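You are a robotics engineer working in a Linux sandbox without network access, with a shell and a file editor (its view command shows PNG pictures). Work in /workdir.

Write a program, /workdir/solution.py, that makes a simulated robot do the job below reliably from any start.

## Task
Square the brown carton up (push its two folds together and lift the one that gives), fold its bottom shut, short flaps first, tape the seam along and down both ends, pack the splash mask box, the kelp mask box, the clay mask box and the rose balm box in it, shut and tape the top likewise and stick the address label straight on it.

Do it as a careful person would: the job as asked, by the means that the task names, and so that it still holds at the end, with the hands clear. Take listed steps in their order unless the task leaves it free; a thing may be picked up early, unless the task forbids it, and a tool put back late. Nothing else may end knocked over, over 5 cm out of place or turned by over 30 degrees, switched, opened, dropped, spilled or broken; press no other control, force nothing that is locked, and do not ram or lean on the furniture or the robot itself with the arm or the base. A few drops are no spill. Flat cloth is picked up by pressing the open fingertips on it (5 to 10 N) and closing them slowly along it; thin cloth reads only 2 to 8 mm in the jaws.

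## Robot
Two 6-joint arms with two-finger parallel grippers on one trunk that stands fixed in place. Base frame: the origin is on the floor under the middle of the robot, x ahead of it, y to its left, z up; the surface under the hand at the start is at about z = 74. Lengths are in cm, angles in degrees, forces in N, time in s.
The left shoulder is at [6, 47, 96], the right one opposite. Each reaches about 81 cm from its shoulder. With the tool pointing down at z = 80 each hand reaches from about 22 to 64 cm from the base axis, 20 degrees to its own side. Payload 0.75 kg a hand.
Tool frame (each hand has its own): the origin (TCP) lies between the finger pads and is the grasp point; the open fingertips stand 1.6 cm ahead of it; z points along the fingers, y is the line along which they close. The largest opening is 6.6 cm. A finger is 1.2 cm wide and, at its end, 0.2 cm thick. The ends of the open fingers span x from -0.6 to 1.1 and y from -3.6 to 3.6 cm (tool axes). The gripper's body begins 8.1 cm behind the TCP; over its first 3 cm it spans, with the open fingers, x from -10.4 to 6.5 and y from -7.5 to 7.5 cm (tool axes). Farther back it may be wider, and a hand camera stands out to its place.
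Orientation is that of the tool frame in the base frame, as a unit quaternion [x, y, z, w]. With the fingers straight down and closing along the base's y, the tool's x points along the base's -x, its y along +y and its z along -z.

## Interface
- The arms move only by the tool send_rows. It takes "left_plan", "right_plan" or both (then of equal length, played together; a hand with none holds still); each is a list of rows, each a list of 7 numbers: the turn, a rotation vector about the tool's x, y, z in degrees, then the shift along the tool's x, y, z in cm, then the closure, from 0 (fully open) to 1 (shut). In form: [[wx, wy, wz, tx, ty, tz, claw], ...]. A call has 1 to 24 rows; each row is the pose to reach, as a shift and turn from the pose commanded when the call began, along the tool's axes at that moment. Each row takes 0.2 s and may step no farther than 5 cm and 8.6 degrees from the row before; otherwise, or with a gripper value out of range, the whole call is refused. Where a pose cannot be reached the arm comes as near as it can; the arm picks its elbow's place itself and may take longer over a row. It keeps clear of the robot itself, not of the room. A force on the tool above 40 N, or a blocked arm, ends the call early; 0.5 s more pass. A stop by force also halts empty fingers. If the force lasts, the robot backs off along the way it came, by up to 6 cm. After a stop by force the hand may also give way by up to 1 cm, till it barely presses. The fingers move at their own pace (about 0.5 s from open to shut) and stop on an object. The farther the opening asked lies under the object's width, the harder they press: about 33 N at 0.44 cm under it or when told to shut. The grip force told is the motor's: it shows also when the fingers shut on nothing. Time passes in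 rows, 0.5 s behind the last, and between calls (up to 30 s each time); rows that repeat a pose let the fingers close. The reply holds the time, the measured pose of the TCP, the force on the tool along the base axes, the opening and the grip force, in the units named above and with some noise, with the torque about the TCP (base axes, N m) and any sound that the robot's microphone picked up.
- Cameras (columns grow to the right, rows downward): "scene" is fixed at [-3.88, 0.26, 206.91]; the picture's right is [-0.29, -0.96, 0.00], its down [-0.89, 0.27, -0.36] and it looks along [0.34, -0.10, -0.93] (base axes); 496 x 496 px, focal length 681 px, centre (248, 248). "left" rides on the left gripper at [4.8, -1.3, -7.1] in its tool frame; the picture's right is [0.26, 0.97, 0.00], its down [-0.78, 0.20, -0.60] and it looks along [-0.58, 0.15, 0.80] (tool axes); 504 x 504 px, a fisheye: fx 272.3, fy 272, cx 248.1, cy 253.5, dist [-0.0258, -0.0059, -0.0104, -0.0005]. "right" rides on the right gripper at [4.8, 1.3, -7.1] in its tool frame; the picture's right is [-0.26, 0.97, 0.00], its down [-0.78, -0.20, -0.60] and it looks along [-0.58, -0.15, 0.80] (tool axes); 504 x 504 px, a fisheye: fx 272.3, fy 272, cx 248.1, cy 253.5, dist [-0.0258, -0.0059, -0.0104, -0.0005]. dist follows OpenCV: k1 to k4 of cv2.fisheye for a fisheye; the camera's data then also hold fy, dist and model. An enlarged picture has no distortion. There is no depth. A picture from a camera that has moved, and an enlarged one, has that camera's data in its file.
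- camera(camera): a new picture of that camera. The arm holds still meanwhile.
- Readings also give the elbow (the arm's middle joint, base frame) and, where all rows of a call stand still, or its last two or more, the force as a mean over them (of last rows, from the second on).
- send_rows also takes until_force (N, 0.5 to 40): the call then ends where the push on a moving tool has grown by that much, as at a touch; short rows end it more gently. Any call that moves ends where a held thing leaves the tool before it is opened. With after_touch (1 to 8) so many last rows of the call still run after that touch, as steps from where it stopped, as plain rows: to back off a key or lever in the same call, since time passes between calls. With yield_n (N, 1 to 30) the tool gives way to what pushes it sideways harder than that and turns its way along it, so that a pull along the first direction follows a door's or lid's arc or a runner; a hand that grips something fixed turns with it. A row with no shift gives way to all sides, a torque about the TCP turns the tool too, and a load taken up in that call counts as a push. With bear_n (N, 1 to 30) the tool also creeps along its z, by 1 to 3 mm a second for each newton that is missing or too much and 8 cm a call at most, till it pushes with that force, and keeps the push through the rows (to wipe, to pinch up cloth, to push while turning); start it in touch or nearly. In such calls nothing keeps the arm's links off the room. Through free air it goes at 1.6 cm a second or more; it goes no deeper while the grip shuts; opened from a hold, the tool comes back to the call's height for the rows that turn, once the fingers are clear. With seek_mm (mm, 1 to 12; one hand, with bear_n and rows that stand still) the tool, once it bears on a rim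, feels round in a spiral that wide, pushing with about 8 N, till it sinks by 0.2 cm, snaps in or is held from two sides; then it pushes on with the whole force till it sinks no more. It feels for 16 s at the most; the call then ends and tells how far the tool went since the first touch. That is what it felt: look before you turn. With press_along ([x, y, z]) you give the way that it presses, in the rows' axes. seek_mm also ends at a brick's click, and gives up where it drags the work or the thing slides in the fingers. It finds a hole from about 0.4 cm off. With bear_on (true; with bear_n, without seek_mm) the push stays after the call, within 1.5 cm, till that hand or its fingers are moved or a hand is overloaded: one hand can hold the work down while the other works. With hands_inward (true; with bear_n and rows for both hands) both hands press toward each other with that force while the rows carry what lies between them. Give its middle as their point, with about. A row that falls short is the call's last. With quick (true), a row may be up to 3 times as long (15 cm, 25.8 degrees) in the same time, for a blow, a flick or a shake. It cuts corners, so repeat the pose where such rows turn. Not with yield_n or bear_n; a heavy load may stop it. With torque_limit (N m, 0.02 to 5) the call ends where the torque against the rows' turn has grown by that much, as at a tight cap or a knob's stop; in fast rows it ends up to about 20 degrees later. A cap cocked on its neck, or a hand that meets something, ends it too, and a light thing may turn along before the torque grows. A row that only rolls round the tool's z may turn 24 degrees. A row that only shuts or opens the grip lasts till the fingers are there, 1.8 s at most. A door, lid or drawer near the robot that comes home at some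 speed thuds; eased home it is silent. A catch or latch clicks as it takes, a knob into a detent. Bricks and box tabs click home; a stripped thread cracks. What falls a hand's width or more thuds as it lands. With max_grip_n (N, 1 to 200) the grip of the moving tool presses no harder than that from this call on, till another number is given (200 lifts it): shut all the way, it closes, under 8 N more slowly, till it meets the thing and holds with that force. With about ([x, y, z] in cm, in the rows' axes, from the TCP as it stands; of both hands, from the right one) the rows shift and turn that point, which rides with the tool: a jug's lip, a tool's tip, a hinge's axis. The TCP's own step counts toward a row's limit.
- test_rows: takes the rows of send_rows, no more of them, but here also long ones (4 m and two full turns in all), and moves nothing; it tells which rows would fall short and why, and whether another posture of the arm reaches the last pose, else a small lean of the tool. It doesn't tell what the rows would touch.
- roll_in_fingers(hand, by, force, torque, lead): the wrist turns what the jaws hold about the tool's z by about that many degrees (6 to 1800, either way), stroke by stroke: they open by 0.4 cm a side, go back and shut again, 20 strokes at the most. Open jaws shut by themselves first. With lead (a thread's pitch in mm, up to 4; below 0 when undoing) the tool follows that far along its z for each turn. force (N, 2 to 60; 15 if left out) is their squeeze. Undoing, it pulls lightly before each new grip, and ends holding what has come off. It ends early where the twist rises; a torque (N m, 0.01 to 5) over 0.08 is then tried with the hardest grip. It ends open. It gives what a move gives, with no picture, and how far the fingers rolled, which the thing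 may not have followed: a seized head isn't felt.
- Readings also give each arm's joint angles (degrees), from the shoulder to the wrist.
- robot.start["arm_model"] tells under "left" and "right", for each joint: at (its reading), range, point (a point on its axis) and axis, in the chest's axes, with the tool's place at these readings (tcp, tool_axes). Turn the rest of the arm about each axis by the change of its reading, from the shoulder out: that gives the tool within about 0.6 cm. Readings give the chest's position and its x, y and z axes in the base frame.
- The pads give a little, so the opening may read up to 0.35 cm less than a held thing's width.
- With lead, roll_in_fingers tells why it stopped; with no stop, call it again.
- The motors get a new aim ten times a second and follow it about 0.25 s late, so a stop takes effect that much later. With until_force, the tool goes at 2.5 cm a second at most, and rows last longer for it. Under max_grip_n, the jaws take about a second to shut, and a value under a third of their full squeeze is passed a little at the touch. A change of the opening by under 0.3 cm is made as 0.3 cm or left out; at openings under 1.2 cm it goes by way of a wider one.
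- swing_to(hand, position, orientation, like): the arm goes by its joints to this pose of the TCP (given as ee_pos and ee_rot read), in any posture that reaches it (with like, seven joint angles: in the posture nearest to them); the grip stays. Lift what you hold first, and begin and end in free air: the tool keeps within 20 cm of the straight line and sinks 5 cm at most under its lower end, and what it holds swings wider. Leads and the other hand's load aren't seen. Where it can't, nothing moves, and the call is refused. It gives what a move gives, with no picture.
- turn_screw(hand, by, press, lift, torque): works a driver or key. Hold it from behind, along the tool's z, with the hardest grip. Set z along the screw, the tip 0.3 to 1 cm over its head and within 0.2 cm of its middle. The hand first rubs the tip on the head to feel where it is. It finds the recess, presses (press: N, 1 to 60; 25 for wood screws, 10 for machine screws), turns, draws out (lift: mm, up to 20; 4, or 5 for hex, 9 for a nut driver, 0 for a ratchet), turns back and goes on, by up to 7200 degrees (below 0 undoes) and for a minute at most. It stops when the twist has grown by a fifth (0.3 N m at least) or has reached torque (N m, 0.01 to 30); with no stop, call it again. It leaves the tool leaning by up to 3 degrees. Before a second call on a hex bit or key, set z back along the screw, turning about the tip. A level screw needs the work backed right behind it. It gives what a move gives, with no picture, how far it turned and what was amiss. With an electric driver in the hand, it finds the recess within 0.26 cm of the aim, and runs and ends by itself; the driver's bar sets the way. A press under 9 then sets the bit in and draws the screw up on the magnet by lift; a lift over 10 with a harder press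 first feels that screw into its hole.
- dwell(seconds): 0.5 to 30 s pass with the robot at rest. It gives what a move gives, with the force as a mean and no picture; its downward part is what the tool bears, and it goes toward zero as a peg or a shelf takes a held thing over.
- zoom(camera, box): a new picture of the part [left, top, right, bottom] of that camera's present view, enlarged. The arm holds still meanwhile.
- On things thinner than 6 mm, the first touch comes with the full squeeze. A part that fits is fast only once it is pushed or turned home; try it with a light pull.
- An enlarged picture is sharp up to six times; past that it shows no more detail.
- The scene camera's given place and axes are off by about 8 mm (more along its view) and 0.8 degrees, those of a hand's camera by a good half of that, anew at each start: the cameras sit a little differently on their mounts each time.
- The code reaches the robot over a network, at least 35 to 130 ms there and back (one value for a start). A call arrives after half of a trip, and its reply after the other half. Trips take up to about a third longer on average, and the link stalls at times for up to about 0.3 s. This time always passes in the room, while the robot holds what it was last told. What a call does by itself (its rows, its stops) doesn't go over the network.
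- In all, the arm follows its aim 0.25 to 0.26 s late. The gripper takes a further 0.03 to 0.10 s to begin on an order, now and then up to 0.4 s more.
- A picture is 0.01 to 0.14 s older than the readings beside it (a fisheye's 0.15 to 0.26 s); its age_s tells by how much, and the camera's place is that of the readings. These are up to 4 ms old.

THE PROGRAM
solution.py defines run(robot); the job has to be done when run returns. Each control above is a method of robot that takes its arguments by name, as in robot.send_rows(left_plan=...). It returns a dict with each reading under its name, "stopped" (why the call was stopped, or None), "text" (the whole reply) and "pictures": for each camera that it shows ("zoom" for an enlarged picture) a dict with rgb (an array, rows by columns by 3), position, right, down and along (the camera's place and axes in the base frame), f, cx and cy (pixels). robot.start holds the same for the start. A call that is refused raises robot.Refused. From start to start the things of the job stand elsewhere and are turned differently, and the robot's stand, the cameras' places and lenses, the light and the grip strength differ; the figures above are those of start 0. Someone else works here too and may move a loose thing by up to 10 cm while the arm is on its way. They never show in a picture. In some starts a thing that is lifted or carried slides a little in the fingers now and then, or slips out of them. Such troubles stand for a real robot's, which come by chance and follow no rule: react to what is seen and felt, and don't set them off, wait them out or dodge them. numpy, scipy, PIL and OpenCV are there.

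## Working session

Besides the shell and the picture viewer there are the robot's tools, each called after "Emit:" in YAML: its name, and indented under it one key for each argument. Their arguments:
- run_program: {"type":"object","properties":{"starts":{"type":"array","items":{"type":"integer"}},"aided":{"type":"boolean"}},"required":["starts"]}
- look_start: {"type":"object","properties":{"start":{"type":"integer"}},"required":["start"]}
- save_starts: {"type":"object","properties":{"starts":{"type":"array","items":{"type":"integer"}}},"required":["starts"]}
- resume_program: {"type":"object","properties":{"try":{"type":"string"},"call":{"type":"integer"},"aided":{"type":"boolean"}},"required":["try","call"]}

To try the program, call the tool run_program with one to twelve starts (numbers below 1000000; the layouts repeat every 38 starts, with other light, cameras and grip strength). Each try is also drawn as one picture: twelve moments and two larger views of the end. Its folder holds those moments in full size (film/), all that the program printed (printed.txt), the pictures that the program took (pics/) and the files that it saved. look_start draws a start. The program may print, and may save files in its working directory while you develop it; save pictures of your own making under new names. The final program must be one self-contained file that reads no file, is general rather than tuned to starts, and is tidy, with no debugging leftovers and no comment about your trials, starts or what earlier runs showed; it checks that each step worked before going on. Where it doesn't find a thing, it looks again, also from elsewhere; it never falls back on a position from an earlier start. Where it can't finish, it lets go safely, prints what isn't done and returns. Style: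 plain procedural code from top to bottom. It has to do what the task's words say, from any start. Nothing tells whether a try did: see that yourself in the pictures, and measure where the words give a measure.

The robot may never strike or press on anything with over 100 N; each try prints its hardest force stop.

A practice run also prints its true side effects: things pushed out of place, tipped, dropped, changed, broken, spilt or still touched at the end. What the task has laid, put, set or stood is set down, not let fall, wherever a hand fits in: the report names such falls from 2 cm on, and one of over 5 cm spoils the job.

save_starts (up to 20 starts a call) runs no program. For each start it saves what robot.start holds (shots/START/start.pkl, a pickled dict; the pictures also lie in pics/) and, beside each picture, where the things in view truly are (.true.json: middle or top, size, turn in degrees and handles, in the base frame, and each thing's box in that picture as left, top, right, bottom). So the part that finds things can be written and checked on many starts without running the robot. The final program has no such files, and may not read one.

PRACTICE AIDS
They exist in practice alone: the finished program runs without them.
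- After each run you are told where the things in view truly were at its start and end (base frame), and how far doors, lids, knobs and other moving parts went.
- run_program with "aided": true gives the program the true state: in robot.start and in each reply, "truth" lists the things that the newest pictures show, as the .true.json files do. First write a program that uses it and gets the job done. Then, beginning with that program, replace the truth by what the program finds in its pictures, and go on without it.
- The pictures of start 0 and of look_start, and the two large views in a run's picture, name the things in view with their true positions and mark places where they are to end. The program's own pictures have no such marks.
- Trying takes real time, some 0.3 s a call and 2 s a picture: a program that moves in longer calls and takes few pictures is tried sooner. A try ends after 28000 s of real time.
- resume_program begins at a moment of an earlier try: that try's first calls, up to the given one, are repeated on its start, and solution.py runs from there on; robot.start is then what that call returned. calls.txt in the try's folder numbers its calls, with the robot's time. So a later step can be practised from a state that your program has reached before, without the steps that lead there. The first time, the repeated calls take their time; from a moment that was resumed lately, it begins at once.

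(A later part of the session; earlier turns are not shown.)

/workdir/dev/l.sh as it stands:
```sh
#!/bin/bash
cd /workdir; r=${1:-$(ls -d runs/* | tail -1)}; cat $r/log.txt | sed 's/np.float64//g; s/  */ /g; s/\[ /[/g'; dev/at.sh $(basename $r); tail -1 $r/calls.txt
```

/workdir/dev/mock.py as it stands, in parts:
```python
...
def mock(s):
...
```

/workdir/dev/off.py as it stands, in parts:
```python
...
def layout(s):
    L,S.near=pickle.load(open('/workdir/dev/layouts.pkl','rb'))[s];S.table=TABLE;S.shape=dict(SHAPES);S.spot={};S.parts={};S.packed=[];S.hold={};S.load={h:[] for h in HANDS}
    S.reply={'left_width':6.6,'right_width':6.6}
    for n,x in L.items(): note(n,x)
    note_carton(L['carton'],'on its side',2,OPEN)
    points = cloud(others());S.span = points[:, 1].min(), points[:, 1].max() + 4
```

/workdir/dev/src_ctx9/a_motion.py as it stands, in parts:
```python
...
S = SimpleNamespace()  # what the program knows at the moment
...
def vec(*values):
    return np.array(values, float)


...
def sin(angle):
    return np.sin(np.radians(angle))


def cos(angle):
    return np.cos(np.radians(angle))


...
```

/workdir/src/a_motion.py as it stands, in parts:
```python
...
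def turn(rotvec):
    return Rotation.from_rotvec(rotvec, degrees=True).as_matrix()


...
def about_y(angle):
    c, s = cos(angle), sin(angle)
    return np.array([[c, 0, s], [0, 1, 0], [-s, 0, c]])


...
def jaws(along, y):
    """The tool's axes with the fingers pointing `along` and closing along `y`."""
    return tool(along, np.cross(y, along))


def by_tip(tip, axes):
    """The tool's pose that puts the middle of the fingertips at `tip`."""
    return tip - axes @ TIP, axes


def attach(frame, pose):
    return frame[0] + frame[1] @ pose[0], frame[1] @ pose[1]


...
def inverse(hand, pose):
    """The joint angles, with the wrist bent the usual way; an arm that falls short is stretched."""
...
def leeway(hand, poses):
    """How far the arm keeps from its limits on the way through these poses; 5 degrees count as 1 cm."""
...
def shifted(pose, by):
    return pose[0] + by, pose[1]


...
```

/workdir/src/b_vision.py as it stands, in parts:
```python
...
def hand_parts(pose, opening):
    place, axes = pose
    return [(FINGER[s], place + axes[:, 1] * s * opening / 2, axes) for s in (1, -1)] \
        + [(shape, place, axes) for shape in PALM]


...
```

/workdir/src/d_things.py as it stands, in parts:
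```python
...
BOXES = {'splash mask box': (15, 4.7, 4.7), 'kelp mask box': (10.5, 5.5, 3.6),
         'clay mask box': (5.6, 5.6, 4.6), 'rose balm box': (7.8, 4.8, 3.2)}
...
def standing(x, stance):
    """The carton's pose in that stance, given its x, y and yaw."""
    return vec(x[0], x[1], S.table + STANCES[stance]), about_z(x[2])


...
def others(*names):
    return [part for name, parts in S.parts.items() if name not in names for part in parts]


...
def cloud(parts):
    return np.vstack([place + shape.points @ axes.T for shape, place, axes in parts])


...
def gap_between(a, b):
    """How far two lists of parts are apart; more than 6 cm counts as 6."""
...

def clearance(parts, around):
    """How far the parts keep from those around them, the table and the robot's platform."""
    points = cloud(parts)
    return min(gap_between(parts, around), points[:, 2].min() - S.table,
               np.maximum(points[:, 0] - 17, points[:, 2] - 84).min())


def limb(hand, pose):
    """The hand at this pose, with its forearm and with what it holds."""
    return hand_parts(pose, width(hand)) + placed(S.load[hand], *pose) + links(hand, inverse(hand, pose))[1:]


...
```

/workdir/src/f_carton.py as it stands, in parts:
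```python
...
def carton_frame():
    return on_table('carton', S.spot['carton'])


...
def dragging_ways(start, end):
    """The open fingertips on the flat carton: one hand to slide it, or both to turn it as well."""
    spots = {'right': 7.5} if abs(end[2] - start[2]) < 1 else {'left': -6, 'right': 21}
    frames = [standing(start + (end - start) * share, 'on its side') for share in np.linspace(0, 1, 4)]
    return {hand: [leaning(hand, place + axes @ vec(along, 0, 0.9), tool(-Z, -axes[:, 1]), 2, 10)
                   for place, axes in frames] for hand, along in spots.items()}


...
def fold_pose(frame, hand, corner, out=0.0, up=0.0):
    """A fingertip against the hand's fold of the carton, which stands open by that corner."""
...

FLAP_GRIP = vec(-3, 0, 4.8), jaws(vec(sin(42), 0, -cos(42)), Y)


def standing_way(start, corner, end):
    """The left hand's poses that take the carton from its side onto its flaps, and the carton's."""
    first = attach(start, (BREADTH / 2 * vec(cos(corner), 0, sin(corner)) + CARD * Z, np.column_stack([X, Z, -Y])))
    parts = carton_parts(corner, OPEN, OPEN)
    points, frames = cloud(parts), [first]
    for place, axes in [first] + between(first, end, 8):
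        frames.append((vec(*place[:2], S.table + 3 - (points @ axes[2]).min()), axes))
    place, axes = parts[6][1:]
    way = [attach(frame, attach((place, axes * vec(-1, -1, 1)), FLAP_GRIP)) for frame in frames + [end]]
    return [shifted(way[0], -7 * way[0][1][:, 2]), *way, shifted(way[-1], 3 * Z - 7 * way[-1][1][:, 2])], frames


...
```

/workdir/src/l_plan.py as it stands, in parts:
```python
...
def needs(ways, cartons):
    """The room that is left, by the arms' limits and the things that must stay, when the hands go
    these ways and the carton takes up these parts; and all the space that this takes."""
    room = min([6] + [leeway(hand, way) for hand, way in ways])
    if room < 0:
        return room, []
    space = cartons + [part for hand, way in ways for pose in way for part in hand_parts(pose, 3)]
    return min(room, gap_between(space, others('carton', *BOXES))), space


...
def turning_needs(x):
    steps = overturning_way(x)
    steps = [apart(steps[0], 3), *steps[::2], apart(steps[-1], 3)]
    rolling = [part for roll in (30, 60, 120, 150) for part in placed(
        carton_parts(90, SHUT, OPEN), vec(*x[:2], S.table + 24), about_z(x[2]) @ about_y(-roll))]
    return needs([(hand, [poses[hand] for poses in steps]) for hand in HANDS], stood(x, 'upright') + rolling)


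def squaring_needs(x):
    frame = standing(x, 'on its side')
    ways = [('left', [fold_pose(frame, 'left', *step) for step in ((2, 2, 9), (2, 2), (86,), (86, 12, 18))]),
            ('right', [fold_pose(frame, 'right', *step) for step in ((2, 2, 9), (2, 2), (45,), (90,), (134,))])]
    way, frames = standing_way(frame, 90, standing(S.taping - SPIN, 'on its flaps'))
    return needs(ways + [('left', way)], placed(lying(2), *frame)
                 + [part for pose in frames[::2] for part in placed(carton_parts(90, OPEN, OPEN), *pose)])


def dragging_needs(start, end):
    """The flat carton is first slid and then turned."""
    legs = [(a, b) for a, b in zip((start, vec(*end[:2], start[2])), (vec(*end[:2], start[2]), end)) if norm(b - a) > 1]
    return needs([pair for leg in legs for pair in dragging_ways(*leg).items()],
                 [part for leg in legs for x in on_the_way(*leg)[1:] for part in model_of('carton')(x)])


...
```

```bash
cd /workdir; cat > /tmp/t.py <<'E'
import sys;sys.argv=['x'];__name__='m'
exec(open('/workdir/dev/mock.py').read())
mock(24)
way=standing_way(carton_frame(), S.corner, standing(S.taping-SPIN, 'on its flaps'))[0]
L=limb('left',way[0]);print([round(clearance([p],others()),1) for p in L],[round(clearance([p],[]),1) for p in L])
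for x in [(46.2,-3.3,-90),(41,0,-90),(46,-8,-90),(43,-12,-90),(48,-12,-75),(46,-8,-105)]:
  for A in (-25,-30,-35):
    x=vec(*x);frame = standing(x, 'on its side')
    ways = [('left', [fold_pose(frame, 'left', *step) for step in ((2, 2, 9), (2, 2), (86,), (86, 12, 18))]),
            ('right', [fold_pose(frame, 'right', *step) for step in ((2, 2, 9), (2, 2), (45,), (90,), (134,))])]
    way, frames = standing_way(frame, 90, standing(vec(38,-10.5,A), 'on its flaps'))
    print(x,A,[round(leeway(h,w),1) for h,w in ways+[('left',way)]],np.array([leeway('left',[p]) for p in way]).round(1))
print(np.array([inverse('left',p) for p in way]).round())
E
python3 /tmp/t.py | sed 's/np.float64//g'
```

```text
24 FAIL fold its bottom shut: the left hand has no free way @shut_bottom.stand_carton.travel shifts 1 drags 0 cdrag 1 slides 0 cpu 4 
[(1.9), (0.4), (-2.0), (2.9), (2.0), (3.7), (1.6)] [6, (0.4), (-2.0), (2.9), (2.0), (3.7), (1.6)]
[ 46.2  -3.3 -90. ] -25 [(4.6), (6.0), (4.4)] [5.2 4.4 4.6 7.8 6.8 6.4 6.7 7.3 7.9 8.1 7.8 7.  9.1]
[ 46.2  -3.3 -90. ] -30 [(4.6), (6.0), (4.4)] [5.2 4.4 4.6 7.7 6.4 5.9 6.1 6.6 7.1 7.3 7.  6.2 8.2]
[ 46.2  -3.3 -90. ] -35 [(4.6), (6.0), (4.4)] [5.2 4.4 4.6 7.6 6.  5.3 5.4 5.9 6.4 6.6 6.4 5.5 7.5]
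[ 41.   0. -90.] -25 [(4.3), (4.8), (5.4)] [6.7 5.4 5.6 8.5 7.7 7.1 7.1 7.5 7.9 8.  7.8 7.  9.1]
[ 41.   0. -90.] -30 [(4.3), (4.8), (5.4)] [6.7 5.4 5.6 8.4 7.3 6.5 6.4 6.7 7.1 7.3 7.  6.2 8.2]
[ 41.   0. -90.] -35 [(4.3), (4.8), (5.4)] [6.7 5.4 5.6 8.3 7.  6.  5.8 6.  6.4 6.5 6.4 5.5 7.5]
[ 46.  -8. -90.] -25 [(3.9), (6.5), (5.3)] [6.  5.3 5.6 7.5 6.7 6.6 7.  7.6 8.1 8.  7.8 7.  9.1]
[ 46.  -8. -90.] -30 [(3.9), (6.5), (5.3)] [6.  5.3 5.6 7.4 6.3 6.1 6.4 6.9 7.4 7.4 7.  6.2 8.2]
[ 46.  -8. -90.] -35 [(3.9), (6.5), (5.3)] [6.  5.3 5.6 7.2 6.  5.6 5.8 6.2 6.7 6.8 6.4 5.5 7.5]
[ 43. -12. -90.] -25 [(3.9), (6.4), (5.0)] [6.2 5.  5.8 7.  7.1 7.1 7.5 8.1 7.5 7.7 7.8 7.  9.1]
[ 43. -12. -90.] -30 [(3.9), (6.4), (5.0)] [6.2 5.  5.8 7.  6.8 6.6 6.9 7.4 7.7 7.6 7.  6.2 8.2]
[ 43. -12. -90.] -35 [(3.9), (6.4), (5.0)] [6.2 5.  5.8 7.1 6.4 6.1 6.3 6.7 7.  6.9 6.4 5.5 7.5]
[ 48. -12. -75.] -25 [(2.1), (4.0), (2.9)] [4.2 2.9 3.7 4.8 5.6 5.9 5.1 4.9 5.4 6.6 7.8 7.  9.1]
[ 48. -12. -75.] -30 [(2.1), (4.0), (2.9)] [4.2 2.9 3.7 4.9 5.8 6.3 5.5 5.3 5.8 7.  7.  6.2 8.2]
[ 48. -12. -75.] -35 [(2.1), (4.0), (2.9)] [4.2 2.9 3.7 5.  5.9 6.6 5.9 5.7 6.1 7.3 6.4 5.5 7.5]
[  46.   -8. -105.] -25 [(1.7), (3.5), (-0.6)] [-0.6 -0.6 -0.6  2.8  5.3  4.5  4.8  5.8  6.8  7.5  7.8  7.   9.1]
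[  46.   -8. -105.] -30 [(1.7), (3.5), (-0.6)] [-0.6 -0.6 -0.6  2.6  4.9  3.9  4.1  5.   6.   6.7  7.   6.2  8.2]
[  46.   -8. -105.] -35 [(1.7), (3.5), (-0.6)] [-0.6 -0.6 -0.6  2.4  4.5  3.4  3.4  4.3  5.3  6.1  6.4  5.5  7.5]
[[  59.   33.  128. -178.   71.   89.]
 [  59.   39.  112. -178.   61.   89.]
 [  59.   34.  113. -178.   57.   89.]
 [  63.   27.  110. -163.   45.   90.]
 [  65.   22.  106. -142.   35.   83.]
 [  67.   19.   99. -115.   29.   67.]
 [  67.   19.   91.  -85.   29.   49.]
 [  67.   20.   84.  -63.   33.   39.]
 [  65.   21.   79.  -47.   39.   35.]
 [  63.   23.   76.  -35.   42.   36.]
 [  61.   25.   75.  -25.   44.   39.]
 [  61.   27.   78.  -28.   39.   42.]
 [  64.   15.   80.  -25.   49.   40.]]
```

```bash
cd /workdir; cat > /tmp/t.py <<'E'
import sys;sys.argv=['x'];__name__='m'
exec(open('/workdir/dev/mock.py').read())
layout(24)
r,sp=squaring_needs(S.spot['carton']) if setattr(S,'taping',vec(38,-10.5,-34)) is None else 0
for i,p in enumerate(sp):
    for n in ('gun','feeder'):
        g=gap_between([p],S.parts[n])
        if g<2: print(i,len(sp),n,g,p[1])
print(S.spot)
E
python3 /tmp/t.py | sed 's/np.float64//g'
```

```text
86 204 feeder 1.4544891484007305 [46.2   9.63 76.02]
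103 204 gun -0.30324829973125045 [ 47.7  -32.62  76.32]
104 204 gun 1.769181529802994 [ 46.2  -32.62  76.32]
107 204 gun 0.4124246055118048 [ 46.2  -32.62  76.32]
{'splash mask box': array([47.6, 17.2, 78. ]), 'kelp mask box': array([ 65.,  14., 129.]), 'clay mask box': array([  46.6,   33.3, -170. ]), 'rose balm box': array([32.3, 23.3, 86. ]), 'feeder': array([ 60.3,  27.7, -90. ]), 'carton': array([ 46.2,  -3.3, -90. ]), 'gun': array([ 51.97, -42.3 ,   9.78])}
```

```bash
cd /workdir; python3 - <<'E'
def sub(p,a,b):
    s=open(p).read();assert s.count(a)==1,(p,a,s.count(a));open(p,'w').write(s.replace(a,b))
p='src/l_plan.py'
sub(p,'''    """The room that is left, by the arms' limits and the things that must stay, when the hands go
    these ways and the carton takes up these parts; and all the space that this takes."""
    room = min([6] + [leeway(hand, way) for hand, way in ways])
    if room < 0:
        return room, []
    space = cartons + [part for hand, way in ways for pose in way for part in hand_parts(pose, 3)]
    return min(room, gap_between(space, others('carton', *BOXES))), space''','''    """The room that is left, by the arms' limits and the things that must stay, when the hands go
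    these ways, each with its opening, and the carton takes up these parts; and the space that it takes."""
    room = min([6] + [leeway(hand, way) for hand, _, way in ways])
    space = cartons + [part for _, opening, way in ways for pose in way for part in hand_parts(pose, opening)]
    if room > 0 and space:
        room = min(room, gap_between(space, others('carton', *BOXES)), off_platform(cloud(space)) + 0.5)
    return room, space''')
sub(p,"needs([(hand, [poses[hand]","needs([(hand, 6.6, [poses[hand]")
sub(p,"ways = [('left', [fold","ways = [('left', 0, [fold")
sub(p,"('right', [fold","('right', 0, [fold")
sub(p,"[('left', way)]","[('left', 4.6, way)]")
sub(p,"[pair for leg in legs for pair in dragging_ways(*leg).items()]","[(hand, 6.6, way) for leg in legs for hand, way in dragging_ways(*leg).items()]")
p='src/d_things.py'
sub(p,'''    return min(gap_between(parts, around), points[:, 2].min() - S.table,
               np.maximum(points[:, 0] - 17, points[:, 2] - 84).min())''','''    return min(gap_between(parts, around), points[:, 2].min() - S.table, off_platform(points))''')
sub(p,'''def clearance(''','''def off_platform(points):
    return np.maximum(points[:, 0] - 17, points[:, 2] - 84).min()


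def clearance(''')
sub('src/f_carton.py',"shifted(way[0], -7 * way[0][1][:, 2]), *way","shifted(way[0], -5 * way[0][1][:, 2]), *way")
E
export OMP_NUM_THREADS=1; (timeout 560 python3 dev/mock.py $(seq 0 2 37) > /tmp/o1 2>&1 &  timeout 560 python3 dev/mock.py $(seq 1 2 37) > /tmp/o2 2>&1; wait); cat /tmp/o1 /tmp/o2 | sort -n | cut -c1-330
```

```text
0 FAIL square the carton up: there is no place to square the carton up @mock.square_carton.squaring_spot shifts 0 drags 0 cdrag 0 slides 0 cpu 13 
1 FAIL fold its bottom shut: the left hand has no free way @shut_bottom.stand_carton.travel shifts 3 drags 0 cdrag 2 slides 0 cpu 9 
2 FAIL square the carton up: there is no place to square the carton up @mock.square_carton.squaring_spot shifts 0 drags 0 cdrag 0 slides 0 cpu 13 
3 FAIL fold its bottom shut: the left hand has no free way @shut_bottom.stand_carton.travel shifts 3 drags 0 cdrag 0 slides 0 cpu 8 
4 FAIL square the carton up: there is no place to square the carton up @mock.square_carton.squaring_spot shifts 0 drags 0 cdrag 0 slides 0 cpu 12 
5 FAIL square the carton up: there is no place to square the carton up @mock.square_carton.squaring_spot shifts 0 drags 0 cdrag 0 slides 0 cpu 13 
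6 FAIL square the carton up: there is no place to square the carton up @mock.square_carton.squaring_spot shifts 0 drags 0 cdrag 0 slides 0 cpu 14 
7 FAIL fold its bottom shut: the left hand has no free way @shut_bottom.stand_carton.travel shifts 2 drags 1 cdrag 1 slides 0 cpu 7 
8 OK shifts 4 drags 0 cdrag 1 slides 3 cpu 14 reach r lay_tape.roll -0.7
9 FAIL square the carton up: there is no place to square the carton up @mock.square_carton.squaring_spot shifts 0 drags 0 cdrag 0 slides 0 cpu 12 
10 FAIL square the carton up: there is no place to square the carton up @mock.square_carton.squaring_spot shifts 0 drags 0 cdrag 0 slides 0 cpu 11 
11 FAIL fold its bottom shut: the left hand has no free way @shut_bottom.stand_carton.travel shifts 3 drags 0 cdrag 0 slides 0 cpu 8 
12 FAIL square the carton up: the left hand has no free way @set_down.carry.travel shifts 2 drags 0 cdrag 1 slides 0 cpu 4 
13 FAIL fold its bottom shut: the left hand has no free way @shut_bottom.stand_carton.travel shifts 4 drags 0 cdrag 1 slides 0 cpu 10 
14 FAIL fold its bottom shut: the left hand has no free way @shut_bottom.stand_carton.travel shifts 3 drags 1 cdrag 1 slides 0 cpu 9 
15 FAIL square the carton up: there is no place to square the carton up @mock.square_carton.squaring_spot shifts 0 drags 0 cdrag 0 slides 0 cpu 11 
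16 FAIL square the carton up: there is no place to square the carton up @mock.square_carton.squaring_spot shifts 0 drags 0 cdrag 0 slides 0 cpu 12 
17 FAIL square the carton up: there is no place to square the carton up @mock.square_carton.squaring_spot shifts 0 drags 0 cdrag 0 slides 0 cpu 12 
18 FAIL fold its bottom shut: the left hand has no free way @shut_bottom.stand_carton.travel shifts 4 drags 0 cdrag 0 slides 0 cpu 8 
19 FAIL square the carton up: there is no place to square the carton up @mock.square_carton.squaring_spot shifts 0 drags 0 cdrag 0 slides 0 cpu 12 
20 OK shifts 4 drags 0 cdrag 1 slides 3 cpu 11 reach r lay_tape.roll -0.7
21 FAIL fold its bottom shut: the left hand has no free way @shut_bottom.stand_carton.travel shifts 5 drags 0 cdrag 1 slides 0 cpu 6 
22 FAIL square the carton up: there is no place to square the carton up @mock.square_carton.squaring_spot shifts 0 drags 0 cdrag 0 slides 0 cpu 10 
23 FAIL fold its bottom shut: the left hand has no free way @shut_bottom.stand_carton.travel shifts 4 drags 0 cdrag 1 slides 0 cpu 7 
24 FAIL square the carton up: there is no room to work @mock.square_carton.make_room shifts 1 drags 0 cdrag 2 slides 0 cpu 9 
25 FAIL fold its bottom shut: the left hand has no free way @shut_bottom.stand_carton.travel shifts 5 drags 1 cdrag 1 slides 0 cpu 8 
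26 FAIL square the carton up: there is no place to square the carton up @mock.square_carton.squaring_spot shifts 0 drags 0 cdrag 0 slides 0 cpu 11 
27 FAIL fold its bottom shut: the left hand has no free way @shut_bottom.stand_carton.travel shifts 3 drags 1 cdrag 1 slides 0 cpu 8 reach l square_carton.drag_carton -0.8
28 FAIL fold its bottom shut: the left hand has no free way @shut_bottom.stand_carton.travel shifts 3 drags 0 cdrag 1 slides 0 cpu 11 
29 FAIL square the carton up: there is no place to square the carton up @mock.square_carton.squaring_spot shifts 0 drags 0 cdrag 0 slides 0 cpu 12 
30 FAIL square the carton up: there is no place to square the carton up @mock.square_carton.squaring_spot shifts 0 drags 0 cdrag 0 slides 0 cpu 12 
31 FAIL square the carton up: there is no place to square the carton up @mock.square_carton.squaring_spot shifts 0 drags 0 cdrag 0 slides 0 cpu 12 
32 FAIL fold its bottom shut: the left hand has no free way @shut_bottom.stand_carton.travel shifts 2 drags 0 cdrag 1 slides 0 cpu 5 
33 FAIL fold its bottom shut: the left hand has no free way @shut_bottom.stand_carton.travel shifts 2 drags 0 cdrag 2 slides 0 cpu 7 
34 FAIL square the carton up: there is no place to square the carton up @mock.square_carton.squaring_spot shifts 0 drags 0 cdrag 0 slides 0 cpu 12 
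35 FAIL square the carton up: there is no place to square the carton up @mock.square_carton.squaring_spot shifts 0 drags 0 cdrag 0 slides 0 cpu 12 
36 FAIL square the carton up: there is no place to square the carton up @mock.square_carton.squaring_spot shifts 0 drags 0 cdrag 0 slides 0 cpu 10 
37 FAIL square the carton up: there is no place to square the carton up @mock.square_carton.squaring_spot shifts 0 drags 0 cdrag 0 slides 0 cpu 8 
```

```bash
cd /workdir; python3 - <<'E'
def sub(p,a,b):
    s=open(p).read();assert s.count(a)==1,(p,a,s.count(a));open(p,'w').write(s.replace(a,b))
p='src/f_carton.py'
sub(p,'''FLAP_GRIP = vec(-3, 0, 4.8), jaws(vec(sin(42), 0, -cos(42)), Y)


def standing_way(start, corner, end):
    """The left hand's poses that take the carton from its side onto its flaps, and the carton's."""
''','''def standing_way(start, corner, end, slant):
    """The left hand's poses that take the carton from its side onto its flaps, and the carton's.
    The fingers lie on the flap at that slant."""
''')
sub(p,'''    place, axes = parts[6][1:]
    way = [attach(frame, attach((place, axes * vec(-1, -1, 1)), FLAP_GRIP)) for frame in frames + [end]]
    return [shifted(way[0], -5 * way[0][1][:, 2]), *way, shifted(way[-1], 3 * Z - 7 * way[-1][1][:, 2])], frames''',
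'''    hold = attach((parts[6][1], parts[6][2] * vec(-1, -1, 1)), by_tip(vec(-1.8, 0, 3.8), jaws(about_y(-slant) @ -Z, Y)))
    way = [attach(frame, hold) for frame in frames + [end]]
    place, axes = way[0]
    before = place - 2.5 * axes[:, 2] - 3.5 * start[1][:, 1], turn(15 * np.cross(Z, axes[:, 2])) @ axes
    return [before, *way, shifted(way[-1], 3 * Z - 7 * way[-1][1][:, 2])], frames''')
E
cat > /tmp/t.py <<'E'
import sys;sys.argv=['x'];__name__='m'
exec(open('/workdir/dev/mock.py').read())
layout(24);S.parts={}
print('cell: min(fold rooms), best standing room/slant; rows x, cols y',list(range(4,-29,-4)))
for yaw in (-55,-70,-80,-90,-100,-110):
  print('yaw',yaw)
  for x in (52,48,44,40,36):
    o=[]
    for y in range(4,-29,-4):
      frame = standing(vec(x,y,yaw), 'on its side')
      ways = [('left',0, [fold_pose(frame, 'left', *step) for step in ((2, 2, 9), (2, 2), (86,), (86, 12, 18))]),
            ('right',0, [fold_pose(frame, 'right', *step) for step in ((2, 2, 9), (2, 2), (45,), (90,), (134,))])]
      f=needs(ways,[])[0]
      b=max((min(3,needs([('left',4.6,standing_way(frame,90,standing(vec(38,-10.5,-25),'on its flaps'),a)[0])],[])[0]),-abs(a-42),a) for a in (15,25,35,42,50,60))
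      o.append('%3.0f%3.0f/%2d'%(f,b[0],b[2]) if min(f,b[0])>1 else '%3.0f%3.0f --'%(f,b[0]))
    print(x,' '.join(o))
E
python3 /tmp/t.py
```

```text
cell: min(fold rooms), best standing room/slant; rows x, cols y [4, 0, -4, -8, -12, -16, -20, -24, -28]
yaw -55
52 -10  3 -- -10  3 -- -10  3 -- -10  2 -- -10  1 --  -5 -2 --  -6 -4 --  -6 -8 --  -7-12 --
48 -10  2 -- -10  2 -- -10  2 -- -10  2 -- -10  1 --  -2 -1 --  -2 -3 --  -2 -7 --  -3-11 --
44 -10  1 -- -10  1 -- -10  1 -- -10  1 -- -10  1 -- -10 -1 --  -1 -3 --   0 -7 --  -1-11 --
40 -10  1 -- -10  1 -- -10  1 -- -10  1 -- -10  1 -- -10 -0 --  -1 -3 --   0 -7 --   1-11 --
36 -10 -2 -- -10 -0 -- -10 -1 -- -10 -1 -- -10 -2 -- -10 -2 --   0 -3 --   0 -7 --   0-11 --
yaw -70
52  -2  3 --   0  3 --   1  3/60   1  3/60   1  3/60   1  2/60   1 -0 --  -1 -2 --  -4 -6 --
48   1  2 --   2  2/50   2  2/50   2  2/50   1  2/50   1  2 --   1  1 --   1 -2 --  -2 -5 --
44   2  1/60   2  1/60   2  1/60   1  1/60   1  1 --   0  1 --  -0  1 --   0 -2 --  -0 -4 --
40   1  1 --   1  1 -- -10  1 -- -10  1 -- -10  1 -- -10  1 --  -1  1 --  -1 -1 --   0 -3 --
36  -0 -2 -- -10 -2 -- -10 -2 -- -10 -0 -- -10 -2 -- -10 -1 -- -10 -2 --  -2 -1 --  -1 -3 --
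yaw -80
52  -0  3 --   2  3/42   3  3/42   3  3/42   2  3/42   1  3/60  -0  2 --  -2 -1 --  -5 -2 --
48   3  2/50   3  2/50   4  2/50   4  3/60   3  3/60   2  3/60   1  2/60  -1  0 --  -3 -2 --
44   3  1/60   3  1/60   4  1/60   3  1/60   3  1/60   2  1/60   2  1/60   1  1 --  -1 -2 --
40   2  1 --   2  1 --   3  1 --   3  1 --   2  1 --   2  1 --   1  1 --   2  1 --   0 -1 --
36   1 -1 --   1 -1 --   2 -1 --   2 -1 --   2 -1 --   1 -1 --   1 -1 --   1 -1 --   1 -1 --
yaw -90
52   1  3/35   3  3/35   3  3/42   2  3/42   1  3/42   0  3 --  -2  2 --  -4  0 --  -7 -2 --
48   3  2/42   4  2/42   4  2/42   3  2/42   2  3/50   1  3/50   0  3 --  -2  2 --  -5 -1 --
44   4  1/42   5  2/50   5  2/50   4  2/50   4  2/50   3  2/50   1  2/60  -0  2 --  -2  0 --
40   4  1 --   4  1 --   4  1 --   4  1 --   4  1 --   4  1 --   2  1 --   1  1 --  -1  1 --
36   3  0 --   3  1 --   3  1 --   4  1 --   4  1 --   3  1 --   3  1 --   2  1 --   1  1 --
yaw -100
52   2  2/25   2  2/25   1  2/25   0  2 --  -0  3 --  -2  3 --  -5  3 --  -7  1 -- -10 -1 --
48   3  2/25   3  2/25   3  3/35   2  3/35   1  3 --   0  3 --  -2  3 --  -5  2 --  -8  0 --
44   3  1/35   3  1/35   4  1/42   3  2/42   2  2/42   1  2/42   0  2 --  -2  2 --  -5  1 --
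40   2  1 --   3  1 --   3  1 --   4  1 --   3  1 --   2  1 --   1  1 --  -0  1 --  -3  1 --
36   2 -0 --   2  1 --   3  1 --   3  1 --   4  1 --   4  1 --   2  1 --   1  1 --  -1  1 --
yaw -110
52   0 -1 --   1  0 --  -0  1 --  -1  2 --  -3  2 --  -6  2 --  -8  1 -- -11  2 -- -14 -0 --
48   1  0 --   1  1/25   1  2 --   0  2 --  -1  2 --  -3  2 --  -5  2 --  -8  2 -- -11  1 --
44   1  2 --   1  2/25   2  2/25   1  2/25   0  2 --  -0  2 --  -2  2 --  -5  2 --  -8  2 --
40   0  1 --   1  1 --   2  1 --   2  1 --   2  1 --   1  1 --  -0  1 --  -3  1 --  -6  1 --
36 -10  1 --   0  1 --   0  1 --   0  1 --   0  1 --   0  1 --   0  1 --  -1  1 --  -3  1 --
```

```bash
cd /workdir; wc -l src/*.py dev/*.py; cat src/a_motion.py
```

```text
   375 src/a_motion.py
   299 src/b_vision.py
   128 src/c_fit.py
   274 src/d_things.py
   169 src/e_boxes.py
   190 src/f_carton.py
    82 src/g_flaps.py
   102 src/h_over.py
   170 src/i_tape.py
   117 src/j_pack.py
    94 src/k_label.py
   176 src/l_plan.py
    85 dev/ba.py
    37 dev/choose.py
     8 dev/col.py
  1876 dev/core.py
    59 dev/dev.py
    20 dev/fitk.py
    19 dev/hand.py
    23 dev/io2.py
    14 dev/kfit.py
    47 dev/kin.py
    23 dev/lay.py
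   330 dev/lib.py
    22 dev/maps.py
    67 dev/mock.py
    10 dev/mont.py
    20 dev/mont0.py
    39 dev/off.py
    24 dev/search1.py
    10 dev/search2.py
     6 dev/tape_util.py
  4915 total
"""Sets a flat carton up, tapes its bottom, packs four boxes, tapes its top and labels it.

Lengths are in cm, angles in degrees, forces in N. All places are true places in the base frame:
the joints' zero errors and the cameras' mounts are measured first and allowed for from then on.
"""
from itertools import compress, islice, permutations, product
from types import SimpleNamespace

import cv2
import numpy as np
from scipy.sparse import coo_matrix
from scipy.sparse.csgraph import connected_components
from scipy.linalg import block_diag
from scipy.spatial import ConvexHull
from scipy.spatial.transform import Rotation

X, Y, Z = np.eye(3)
TABLE = 74.0
SIDE = {'left': 1, 'right': -1}
HANDS = tuple(SIDE)
OTHER = {'left': 'right', 'right': 'left'}
S = SimpleNamespace()  # what the program knows at the moment


class Failed(Exception):
    """A step that can't be finished."""


# ---------------------------------------------------------------- geometry

def vec(*values):
    return np.array(values, float)


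def norm(v):
    return float(np.linalg.norm(v))


def unit(v):
    return v / np.linalg.norm(v, axis=-1, keepdims=True)


def sin(angle):
    return np.sin(np.radians(angle))


def cos(angle):
    return np.cos(np.radians(angle))


def wrap(angle, period=360):
    return (angle + period / 2) % period - period / 2


def heading(yaw):
    return vec(cos(yaw), sin(yaw), 0)


def yaw_of(v):
    return float(np.degrees(np.arctan2(v[1], v[0])))


def turn(rotvec):
    return Rotation.from_rotvec(rotvec, degrees=True).as_matrix()


def rotvec(matrix):
    return Rotation.from_matrix(matrix).as_rotvec(degrees=True)


def about_y(angle):
    c, s = cos(angle), sin(angle)
    return np.array([[c, 0, s], [0, 1, 0], [-s, 0, c]])


def about_z(angle):
    c, s = cos(angle), sin(angle)
    return np.array([[c, -s, 0], [s, c, 0], [0, 0, 1]])


def tool(along, x):
    """The tool's axes with the fingers pointing `along` and the camera's side toward `x`."""
    z = unit(along)
    y = unit(np.cross(z, x))
    return np.column_stack([np.cross(y, z), y, z])


def jaws(along, y):
    """The tool's axes with the fingers pointing `along` and closing along `y`."""
    return tool(along, np.cross(y, along))


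def by_tip(tip, axes):
    """The tool's pose that puts the middle of the fingertips at `tip`."""
    return tip - axes @ TIP, axes


def attach(frame, pose):
    return frame[0] + frame[1] @ pose[0], frame[1] @ pose[1]


def invert(pose):
    return -pose[1].T @ pose[0], pose[1].T


# ---------------------------------------------------------------- the arms

TIP = vec(0.25, 0, 1.6)
UPPER, FORE, WRIST = vec(5.95, 0, 30), 30.0, 20.0
REACH = norm(UPPER) + FORE
LIMITS = np.array([[-175, 175], [-104, 70], [2, 178], [-175, 175], [12, 126], [-175, 175]])
FRICTION = vec(0.33, 0.68, 0.52, 0.25, 0.25, 0.35)  # how far each joint trails its aim
STIFFNESS = vec(1.4, 5.4, 4.5, 0.68, 1.6, 0.4)  # N m a degree


def shoulder(hand):
    return vec(6, 47 * SIDE[hand], 96)


def chain(hand, q):
    """The tool's pose, the joints' axes and a point on each axis."""
    s, base = -SIDE[hand], shoulder(hand)
    r1 = about_z(s * q[0])
    elbow = base + r1 @ about_y(q[1]) @ UPPER
    r3 = r1 @ about_y(q[1] + q[2])
    wrist = elbow + r3[:, 2] * FORE
    r4 = r3 @ about_z(s * q[3])
    axes = r4 @ about_y(q[4]) @ about_z(s * q[5])
    return ((wrist + axes[:, 2] * WRIST, axes),
            np.array([s * Z, r1[:, 1], r1[:, 1], s * r3[:, 2], r4[:, 1], s * axes[:, 2]]),
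            np.array([base, base, elbow, wrist, wrist, wrist]))


def forward(hand, q):
    return chain(hand, q)[0]


def slack(hand, pose):
    """How much farther the arm could stretch at this pose."""
    return REACH - norm(pose[0] - WRIST * pose[1][:, 2] - shoulder(hand))


def inverse(hand, pose):
    """The joint angles, with the wrist bent the usual way; an arm that falls short is stretched."""
    s, upper = -SIDE[hand], norm(UPPER)
    w = pose[0] - WRIST * pose[1][:, 2] - shoulder(hand)
    d = min(norm(w), REACH - 0.5)
    crank = np.arctan2(UPPER[0], UPPER[2])
    q2 = np.arctan2(norm(w[:2]), w[2]) - np.arccos((upper ** 2 + d * d - FORE ** 2) / (2 * upper * d))
    q3 = np.arccos((d * d - upper ** 2 - FORE ** 2) / (2 * upper * FORE))
    m = (about_z(yaw_of(w)) @ about_y(np.degrees(q2 + q3))).T @ pose[1]
    return np.degrees([s * np.arctan2(w[1], w[0]), q2 - crank, q3 + crank, s * np.arctan2(m[1, 2], m[0, 2]),
                       np.arccos(np.clip(m[2, 2], -1, 1)), s * np.arctan2(m[2, 1], -m[2, 0])])


def leeway(hand, poses):
    """How far the arm keeps from its limits on the way through these poses; 5 degrees count as 1 cm."""
    path = poses[:1] + [p for a, b in zip(poses, poses[1:]) for p in between(a, b, count_steps(a, b, 12, 25))]
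    q = np.array([inverse(hand, pose) for pose in path])
    if np.abs(np.diff(q, axis=0)).max(initial=0) > 100:
        return -10
    return min((q - LIMITS[:, 0]).min() / 5, (LIMITS[:, 1] - q).min() / 5, *(slack(hand, pose) for pose in path))


def leaning(hand, tip, axes, spare=2.5, most=25):
    """The pose with the fingertips at `tip`, leant toward the shoulder as far as the reach asks for."""
    pivot = unit(np.cross(axes[:, 2], tip - shoulder(hand)))
    for angle in range(most + 1):
        pose = by_tip(tip, turn(angle * pivot) @ axes)
        if slack(hand, pose) > spare:
            break
    return pose


def levers(hand, q):
    """How the hand's working point shifts (m) for a radian of each joint."""
    (place, axes), joint_axes, points = chain(hand, q)
    return np.cross(joint_axes, place + axes @ S.point[hand] - points) / 100


def read_joints(hand, reply):
    return np.delete(np.array(reply[hand + '_joint angles'], float), 2)


def read_pose(hand, reply):
    return vec(*reply[hand + '_ee_pos']), Rotation.from_quat(reply[hand + '_ee_rot']).as_matrix()


def true_pose(hand, reply, zero):
    """Where the tool is, given the joints' zero errors."""
    q = read_joints(hand, reply)
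    (p, axes), (p0, axes0), (p1, axes1) = read_pose(hand, reply), forward(hand, q), forward(hand, q + zero)
    return p + p1 - p0, axes1 @ axes0.T @ axes


def joints(hand):
    return read_joints(hand, S.reply) + S.zero[hand]


def pose_of(hand):
    return true_pose(hand, S.reply, S.zero[hand])


def tip_of(hand):
    place, axes = pose_of(hand)
    return place + axes @ TIP


def lag(hand):
    """How far the hand's working point is from its aim."""
    place, axes = pose_of(hand)
    return S.aim[hand][0] - place + (S.aim[hand][1] - axes) @ S.point[hand]


def width(hand):
    return S.reply[hand + '_width']


def take(reply):
    S.reply = reply
    S.heard += reply.get('heard') or ''


def begin(robot):
    S.robot, S.reply, S.heard = robot, robot.start, ''
    S.zero = {hand: np.zeros(6) for hand in HANDS}
    S.mount = {camera: np.zeros(6) for camera in HANDS + ('scene',)}
    S.claw, S.point = {hand: 0.0 for hand in HANDS}, {hand: TIP for hand in HANDS}
    S.load, S.hold, S.packed, S.carrying, S.home = {hand: [] for hand in HANDS}, {}, [], {}, None
    S.table, S.shape, S.spot, S.parts = TABLE, dict(SHAPES), {}, {}
    S.aim, S.order, S.lead, S.push = {}, {}, {}, {}
    for hand in HANDS:
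        forget(hand)


def forget(hand):
    """Takes the hand's present pose for its aim."""
    S.aim[hand], S.order[hand] = pose_of(hand), read_pose(hand, S.reply)
    S.lead[hand], S.push[hand] = np.zeros(6), np.zeros(3)


def order_for(hand, q, lead, push):
    """The pose to command so that the soft joints come to q while the working point gives that push."""
    return forward(hand, q - S.zero[hand] + lead + levers(hand, q) @ push / STIFFNESS)


def between(a, b, n):
    swing = rotvec(b[1] @ a[1].T)
    return [(a[0] + (b[0] - a[0]) * k / n, turn(swing * k / n) @ a[1]) for k in range(1, n + 1)]


def count_steps(a, b, step, angle):
    return max(1, int(np.ceil(max(norm(b[0] - a[0]) / step, norm(rotvec(b[1] @ a[1].T)) / angle) - 1e-6)))


def send(paths, claws=None, pushes=None, **options):
    """Plays a list of poses for each hand together; pushes are eased in. False if it was stopped."""
    n = max(len(path) for path in paths.values())
    S.claw.update(claws or {})
    rows = {hand: [] for hand in paths}
    last = {hand: (inverse(hand, S.aim[hand]), S.order[hand]) for hand in paths}
    for k in range(n):
        now = {}
        for hand, path in paths.items():
            q = inverse(hand, path[min(k, len(path) - 1)])
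            S.lead[hand] = np.clip(S.lead[hand] + 3 * (q - last[hand][0]), -FRICTION, FRICTION)
            if pushes and hand in pushes:
                S.push[hand] = S.push[hand] + (pushes[hand] - S.push[hand]) / (n - k)
            now[hand] = q, order_for(hand, q, S.lead[hand], S.push[hand])
        parts = max(count_steps(last[hand][1], now[hand][1], 4.9, 8.5) for hand in paths)
        for hand in paths:
            rows[hand] += between(last[hand][1], now[hand][1], parts)
        last = now
    for first in range(0, len(next(iter(rows.values()))), 24):
        plans = {}
        for hand in paths:
            (place, axes), part = S.order[hand], rows[hand][first:first + 24]
            plans[hand + '_plan'] = [[*rotvec(axes.T @ a).tolist(), *(axes.T @ (p - place)).tolist(),
                                      float(S.claw[hand])] for p, a in part]
            S.order[hand] = part[-1]
        take(S.robot.send_rows(**plans, **options))
        if S.reply['stopped'] or any('out of reach' in key for key in S.reply):
            for hand in HANDS:
                forget(hand)
            return False
    S.aim.update({hand: path[-1] for hand, path in paths.items()})
    return True


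def move(goals, step=4.0, angle=7.0, hold=0, **options):
    """Moves the hands together on straight lines; each goal is a pose or a list of poses."""
    goals = {hand: goal if isinstance(goal, list) else [goal] for hand, goal in goals.items()}
    paths = {hand: [S.aim[hand]] for hand in goals}
    for poses in zip(*goals.values()):
        n = max(count_steps(path[-1], pose, step, angle) for path, pose in zip(paths.values(), poses))
        for path, pose in zip(paths.values(), poses):
            path += between(path[-1], pose, n)
    return send({hand: path[1:] + path[-1:] * hold for hand, path in paths.items()}, **options)


def shifted(pose, by):
    return pose[0] + by, pose[1]


def shift(hand, by, **options):
    return move({hand: shifted(S.aim[hand], by)}, **options)


def grip(hand, claw):
    send({hand: [S.aim[hand]]}, {hand: claw})


def dwell(seconds):
    take(S.robot.dwell(seconds=seconds))


def settle(*hands, within=0.15, tries=3):
    """Takes up the lag of hands that stand in free air."""
    for _ in range(tries):
        off = [hand for hand in hands if norm(lag(hand)) > within
               or norm(rotvec(S.aim[hand][1] @ pose_of(hand)[1].T)) > 0.8]
        if not off:
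            return
        for hand in off:
            q = inverse(hand, pose_of(hand))
            S.order[hand] = order_for(hand, q, S.lead[hand], S.push[hand])
            rest = inverse(hand, S.aim[hand]) - q
            S.lead[hand] = np.where(np.abs(rest) > 0.08, FRICTION * np.sign(rest), S.lead[hand])
        send({hand: [S.aim[hand]] for hand in off})


def go(goals, **options):
    """Moves through free air and ends on the spot."""
    if not move(goals, **options):
        raise Failed('a hand met something on its way')
    settle(*goals)


def needed_push(hand, most):
    """The push that would take up the hand's lag."""
    arm = levers(hand, joints(hand))
    give = 100 * arm.T @ np.diag(np.radians(1 / STIFFNESS)) @ arm
    push = S.push[hand] + 0.8 * np.linalg.solve(give + 0.08 * np.eye(3), lag(hand))
    return push * min(1, most / (norm(push) + 1e-9))


def work(goals, most, step=1.0, angle=5.0):
    """Follows lists of poses against a load, with the push that it takes but `most` at the most."""
    for poses in zip(*goals.values()):
        if not move(dict(zip(goals, poses)), step, angle, pushes={h: needed_push(h, most) for h in goals}):
            return False
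    return True


def ease(*hands):
    """Takes the push off."""
    send({hand: [S.aim[hand]] * 2 for hand in hands}, pushes={hand: np.zeros(3) for hand in hands})


def joint_path(hand, postures):
    """The poses on the way from the hand's aim through these postures, straight in the joints."""
    path, a = [], inverse(hand, S.aim[hand])
    for b in postures:
        n, part = 0, None
        while not part or any(count_steps(p, q, 4.2, 7.5) > 1 for p, q in zip(part, part[1:])):
            n += 1 + n // 4
            part = [forward(hand, a + (b - a) * k / n) for k in range(n + 1)]
        path, a = path + part[1:], b
    return path


def swing(postures):
    """Goes through free air by the joints; each hand has a list of postures."""
    if not send({hand: joint_path(hand, own) for hand, own in postures.items()}):
        raise Failed('a hand met something on its way')
```

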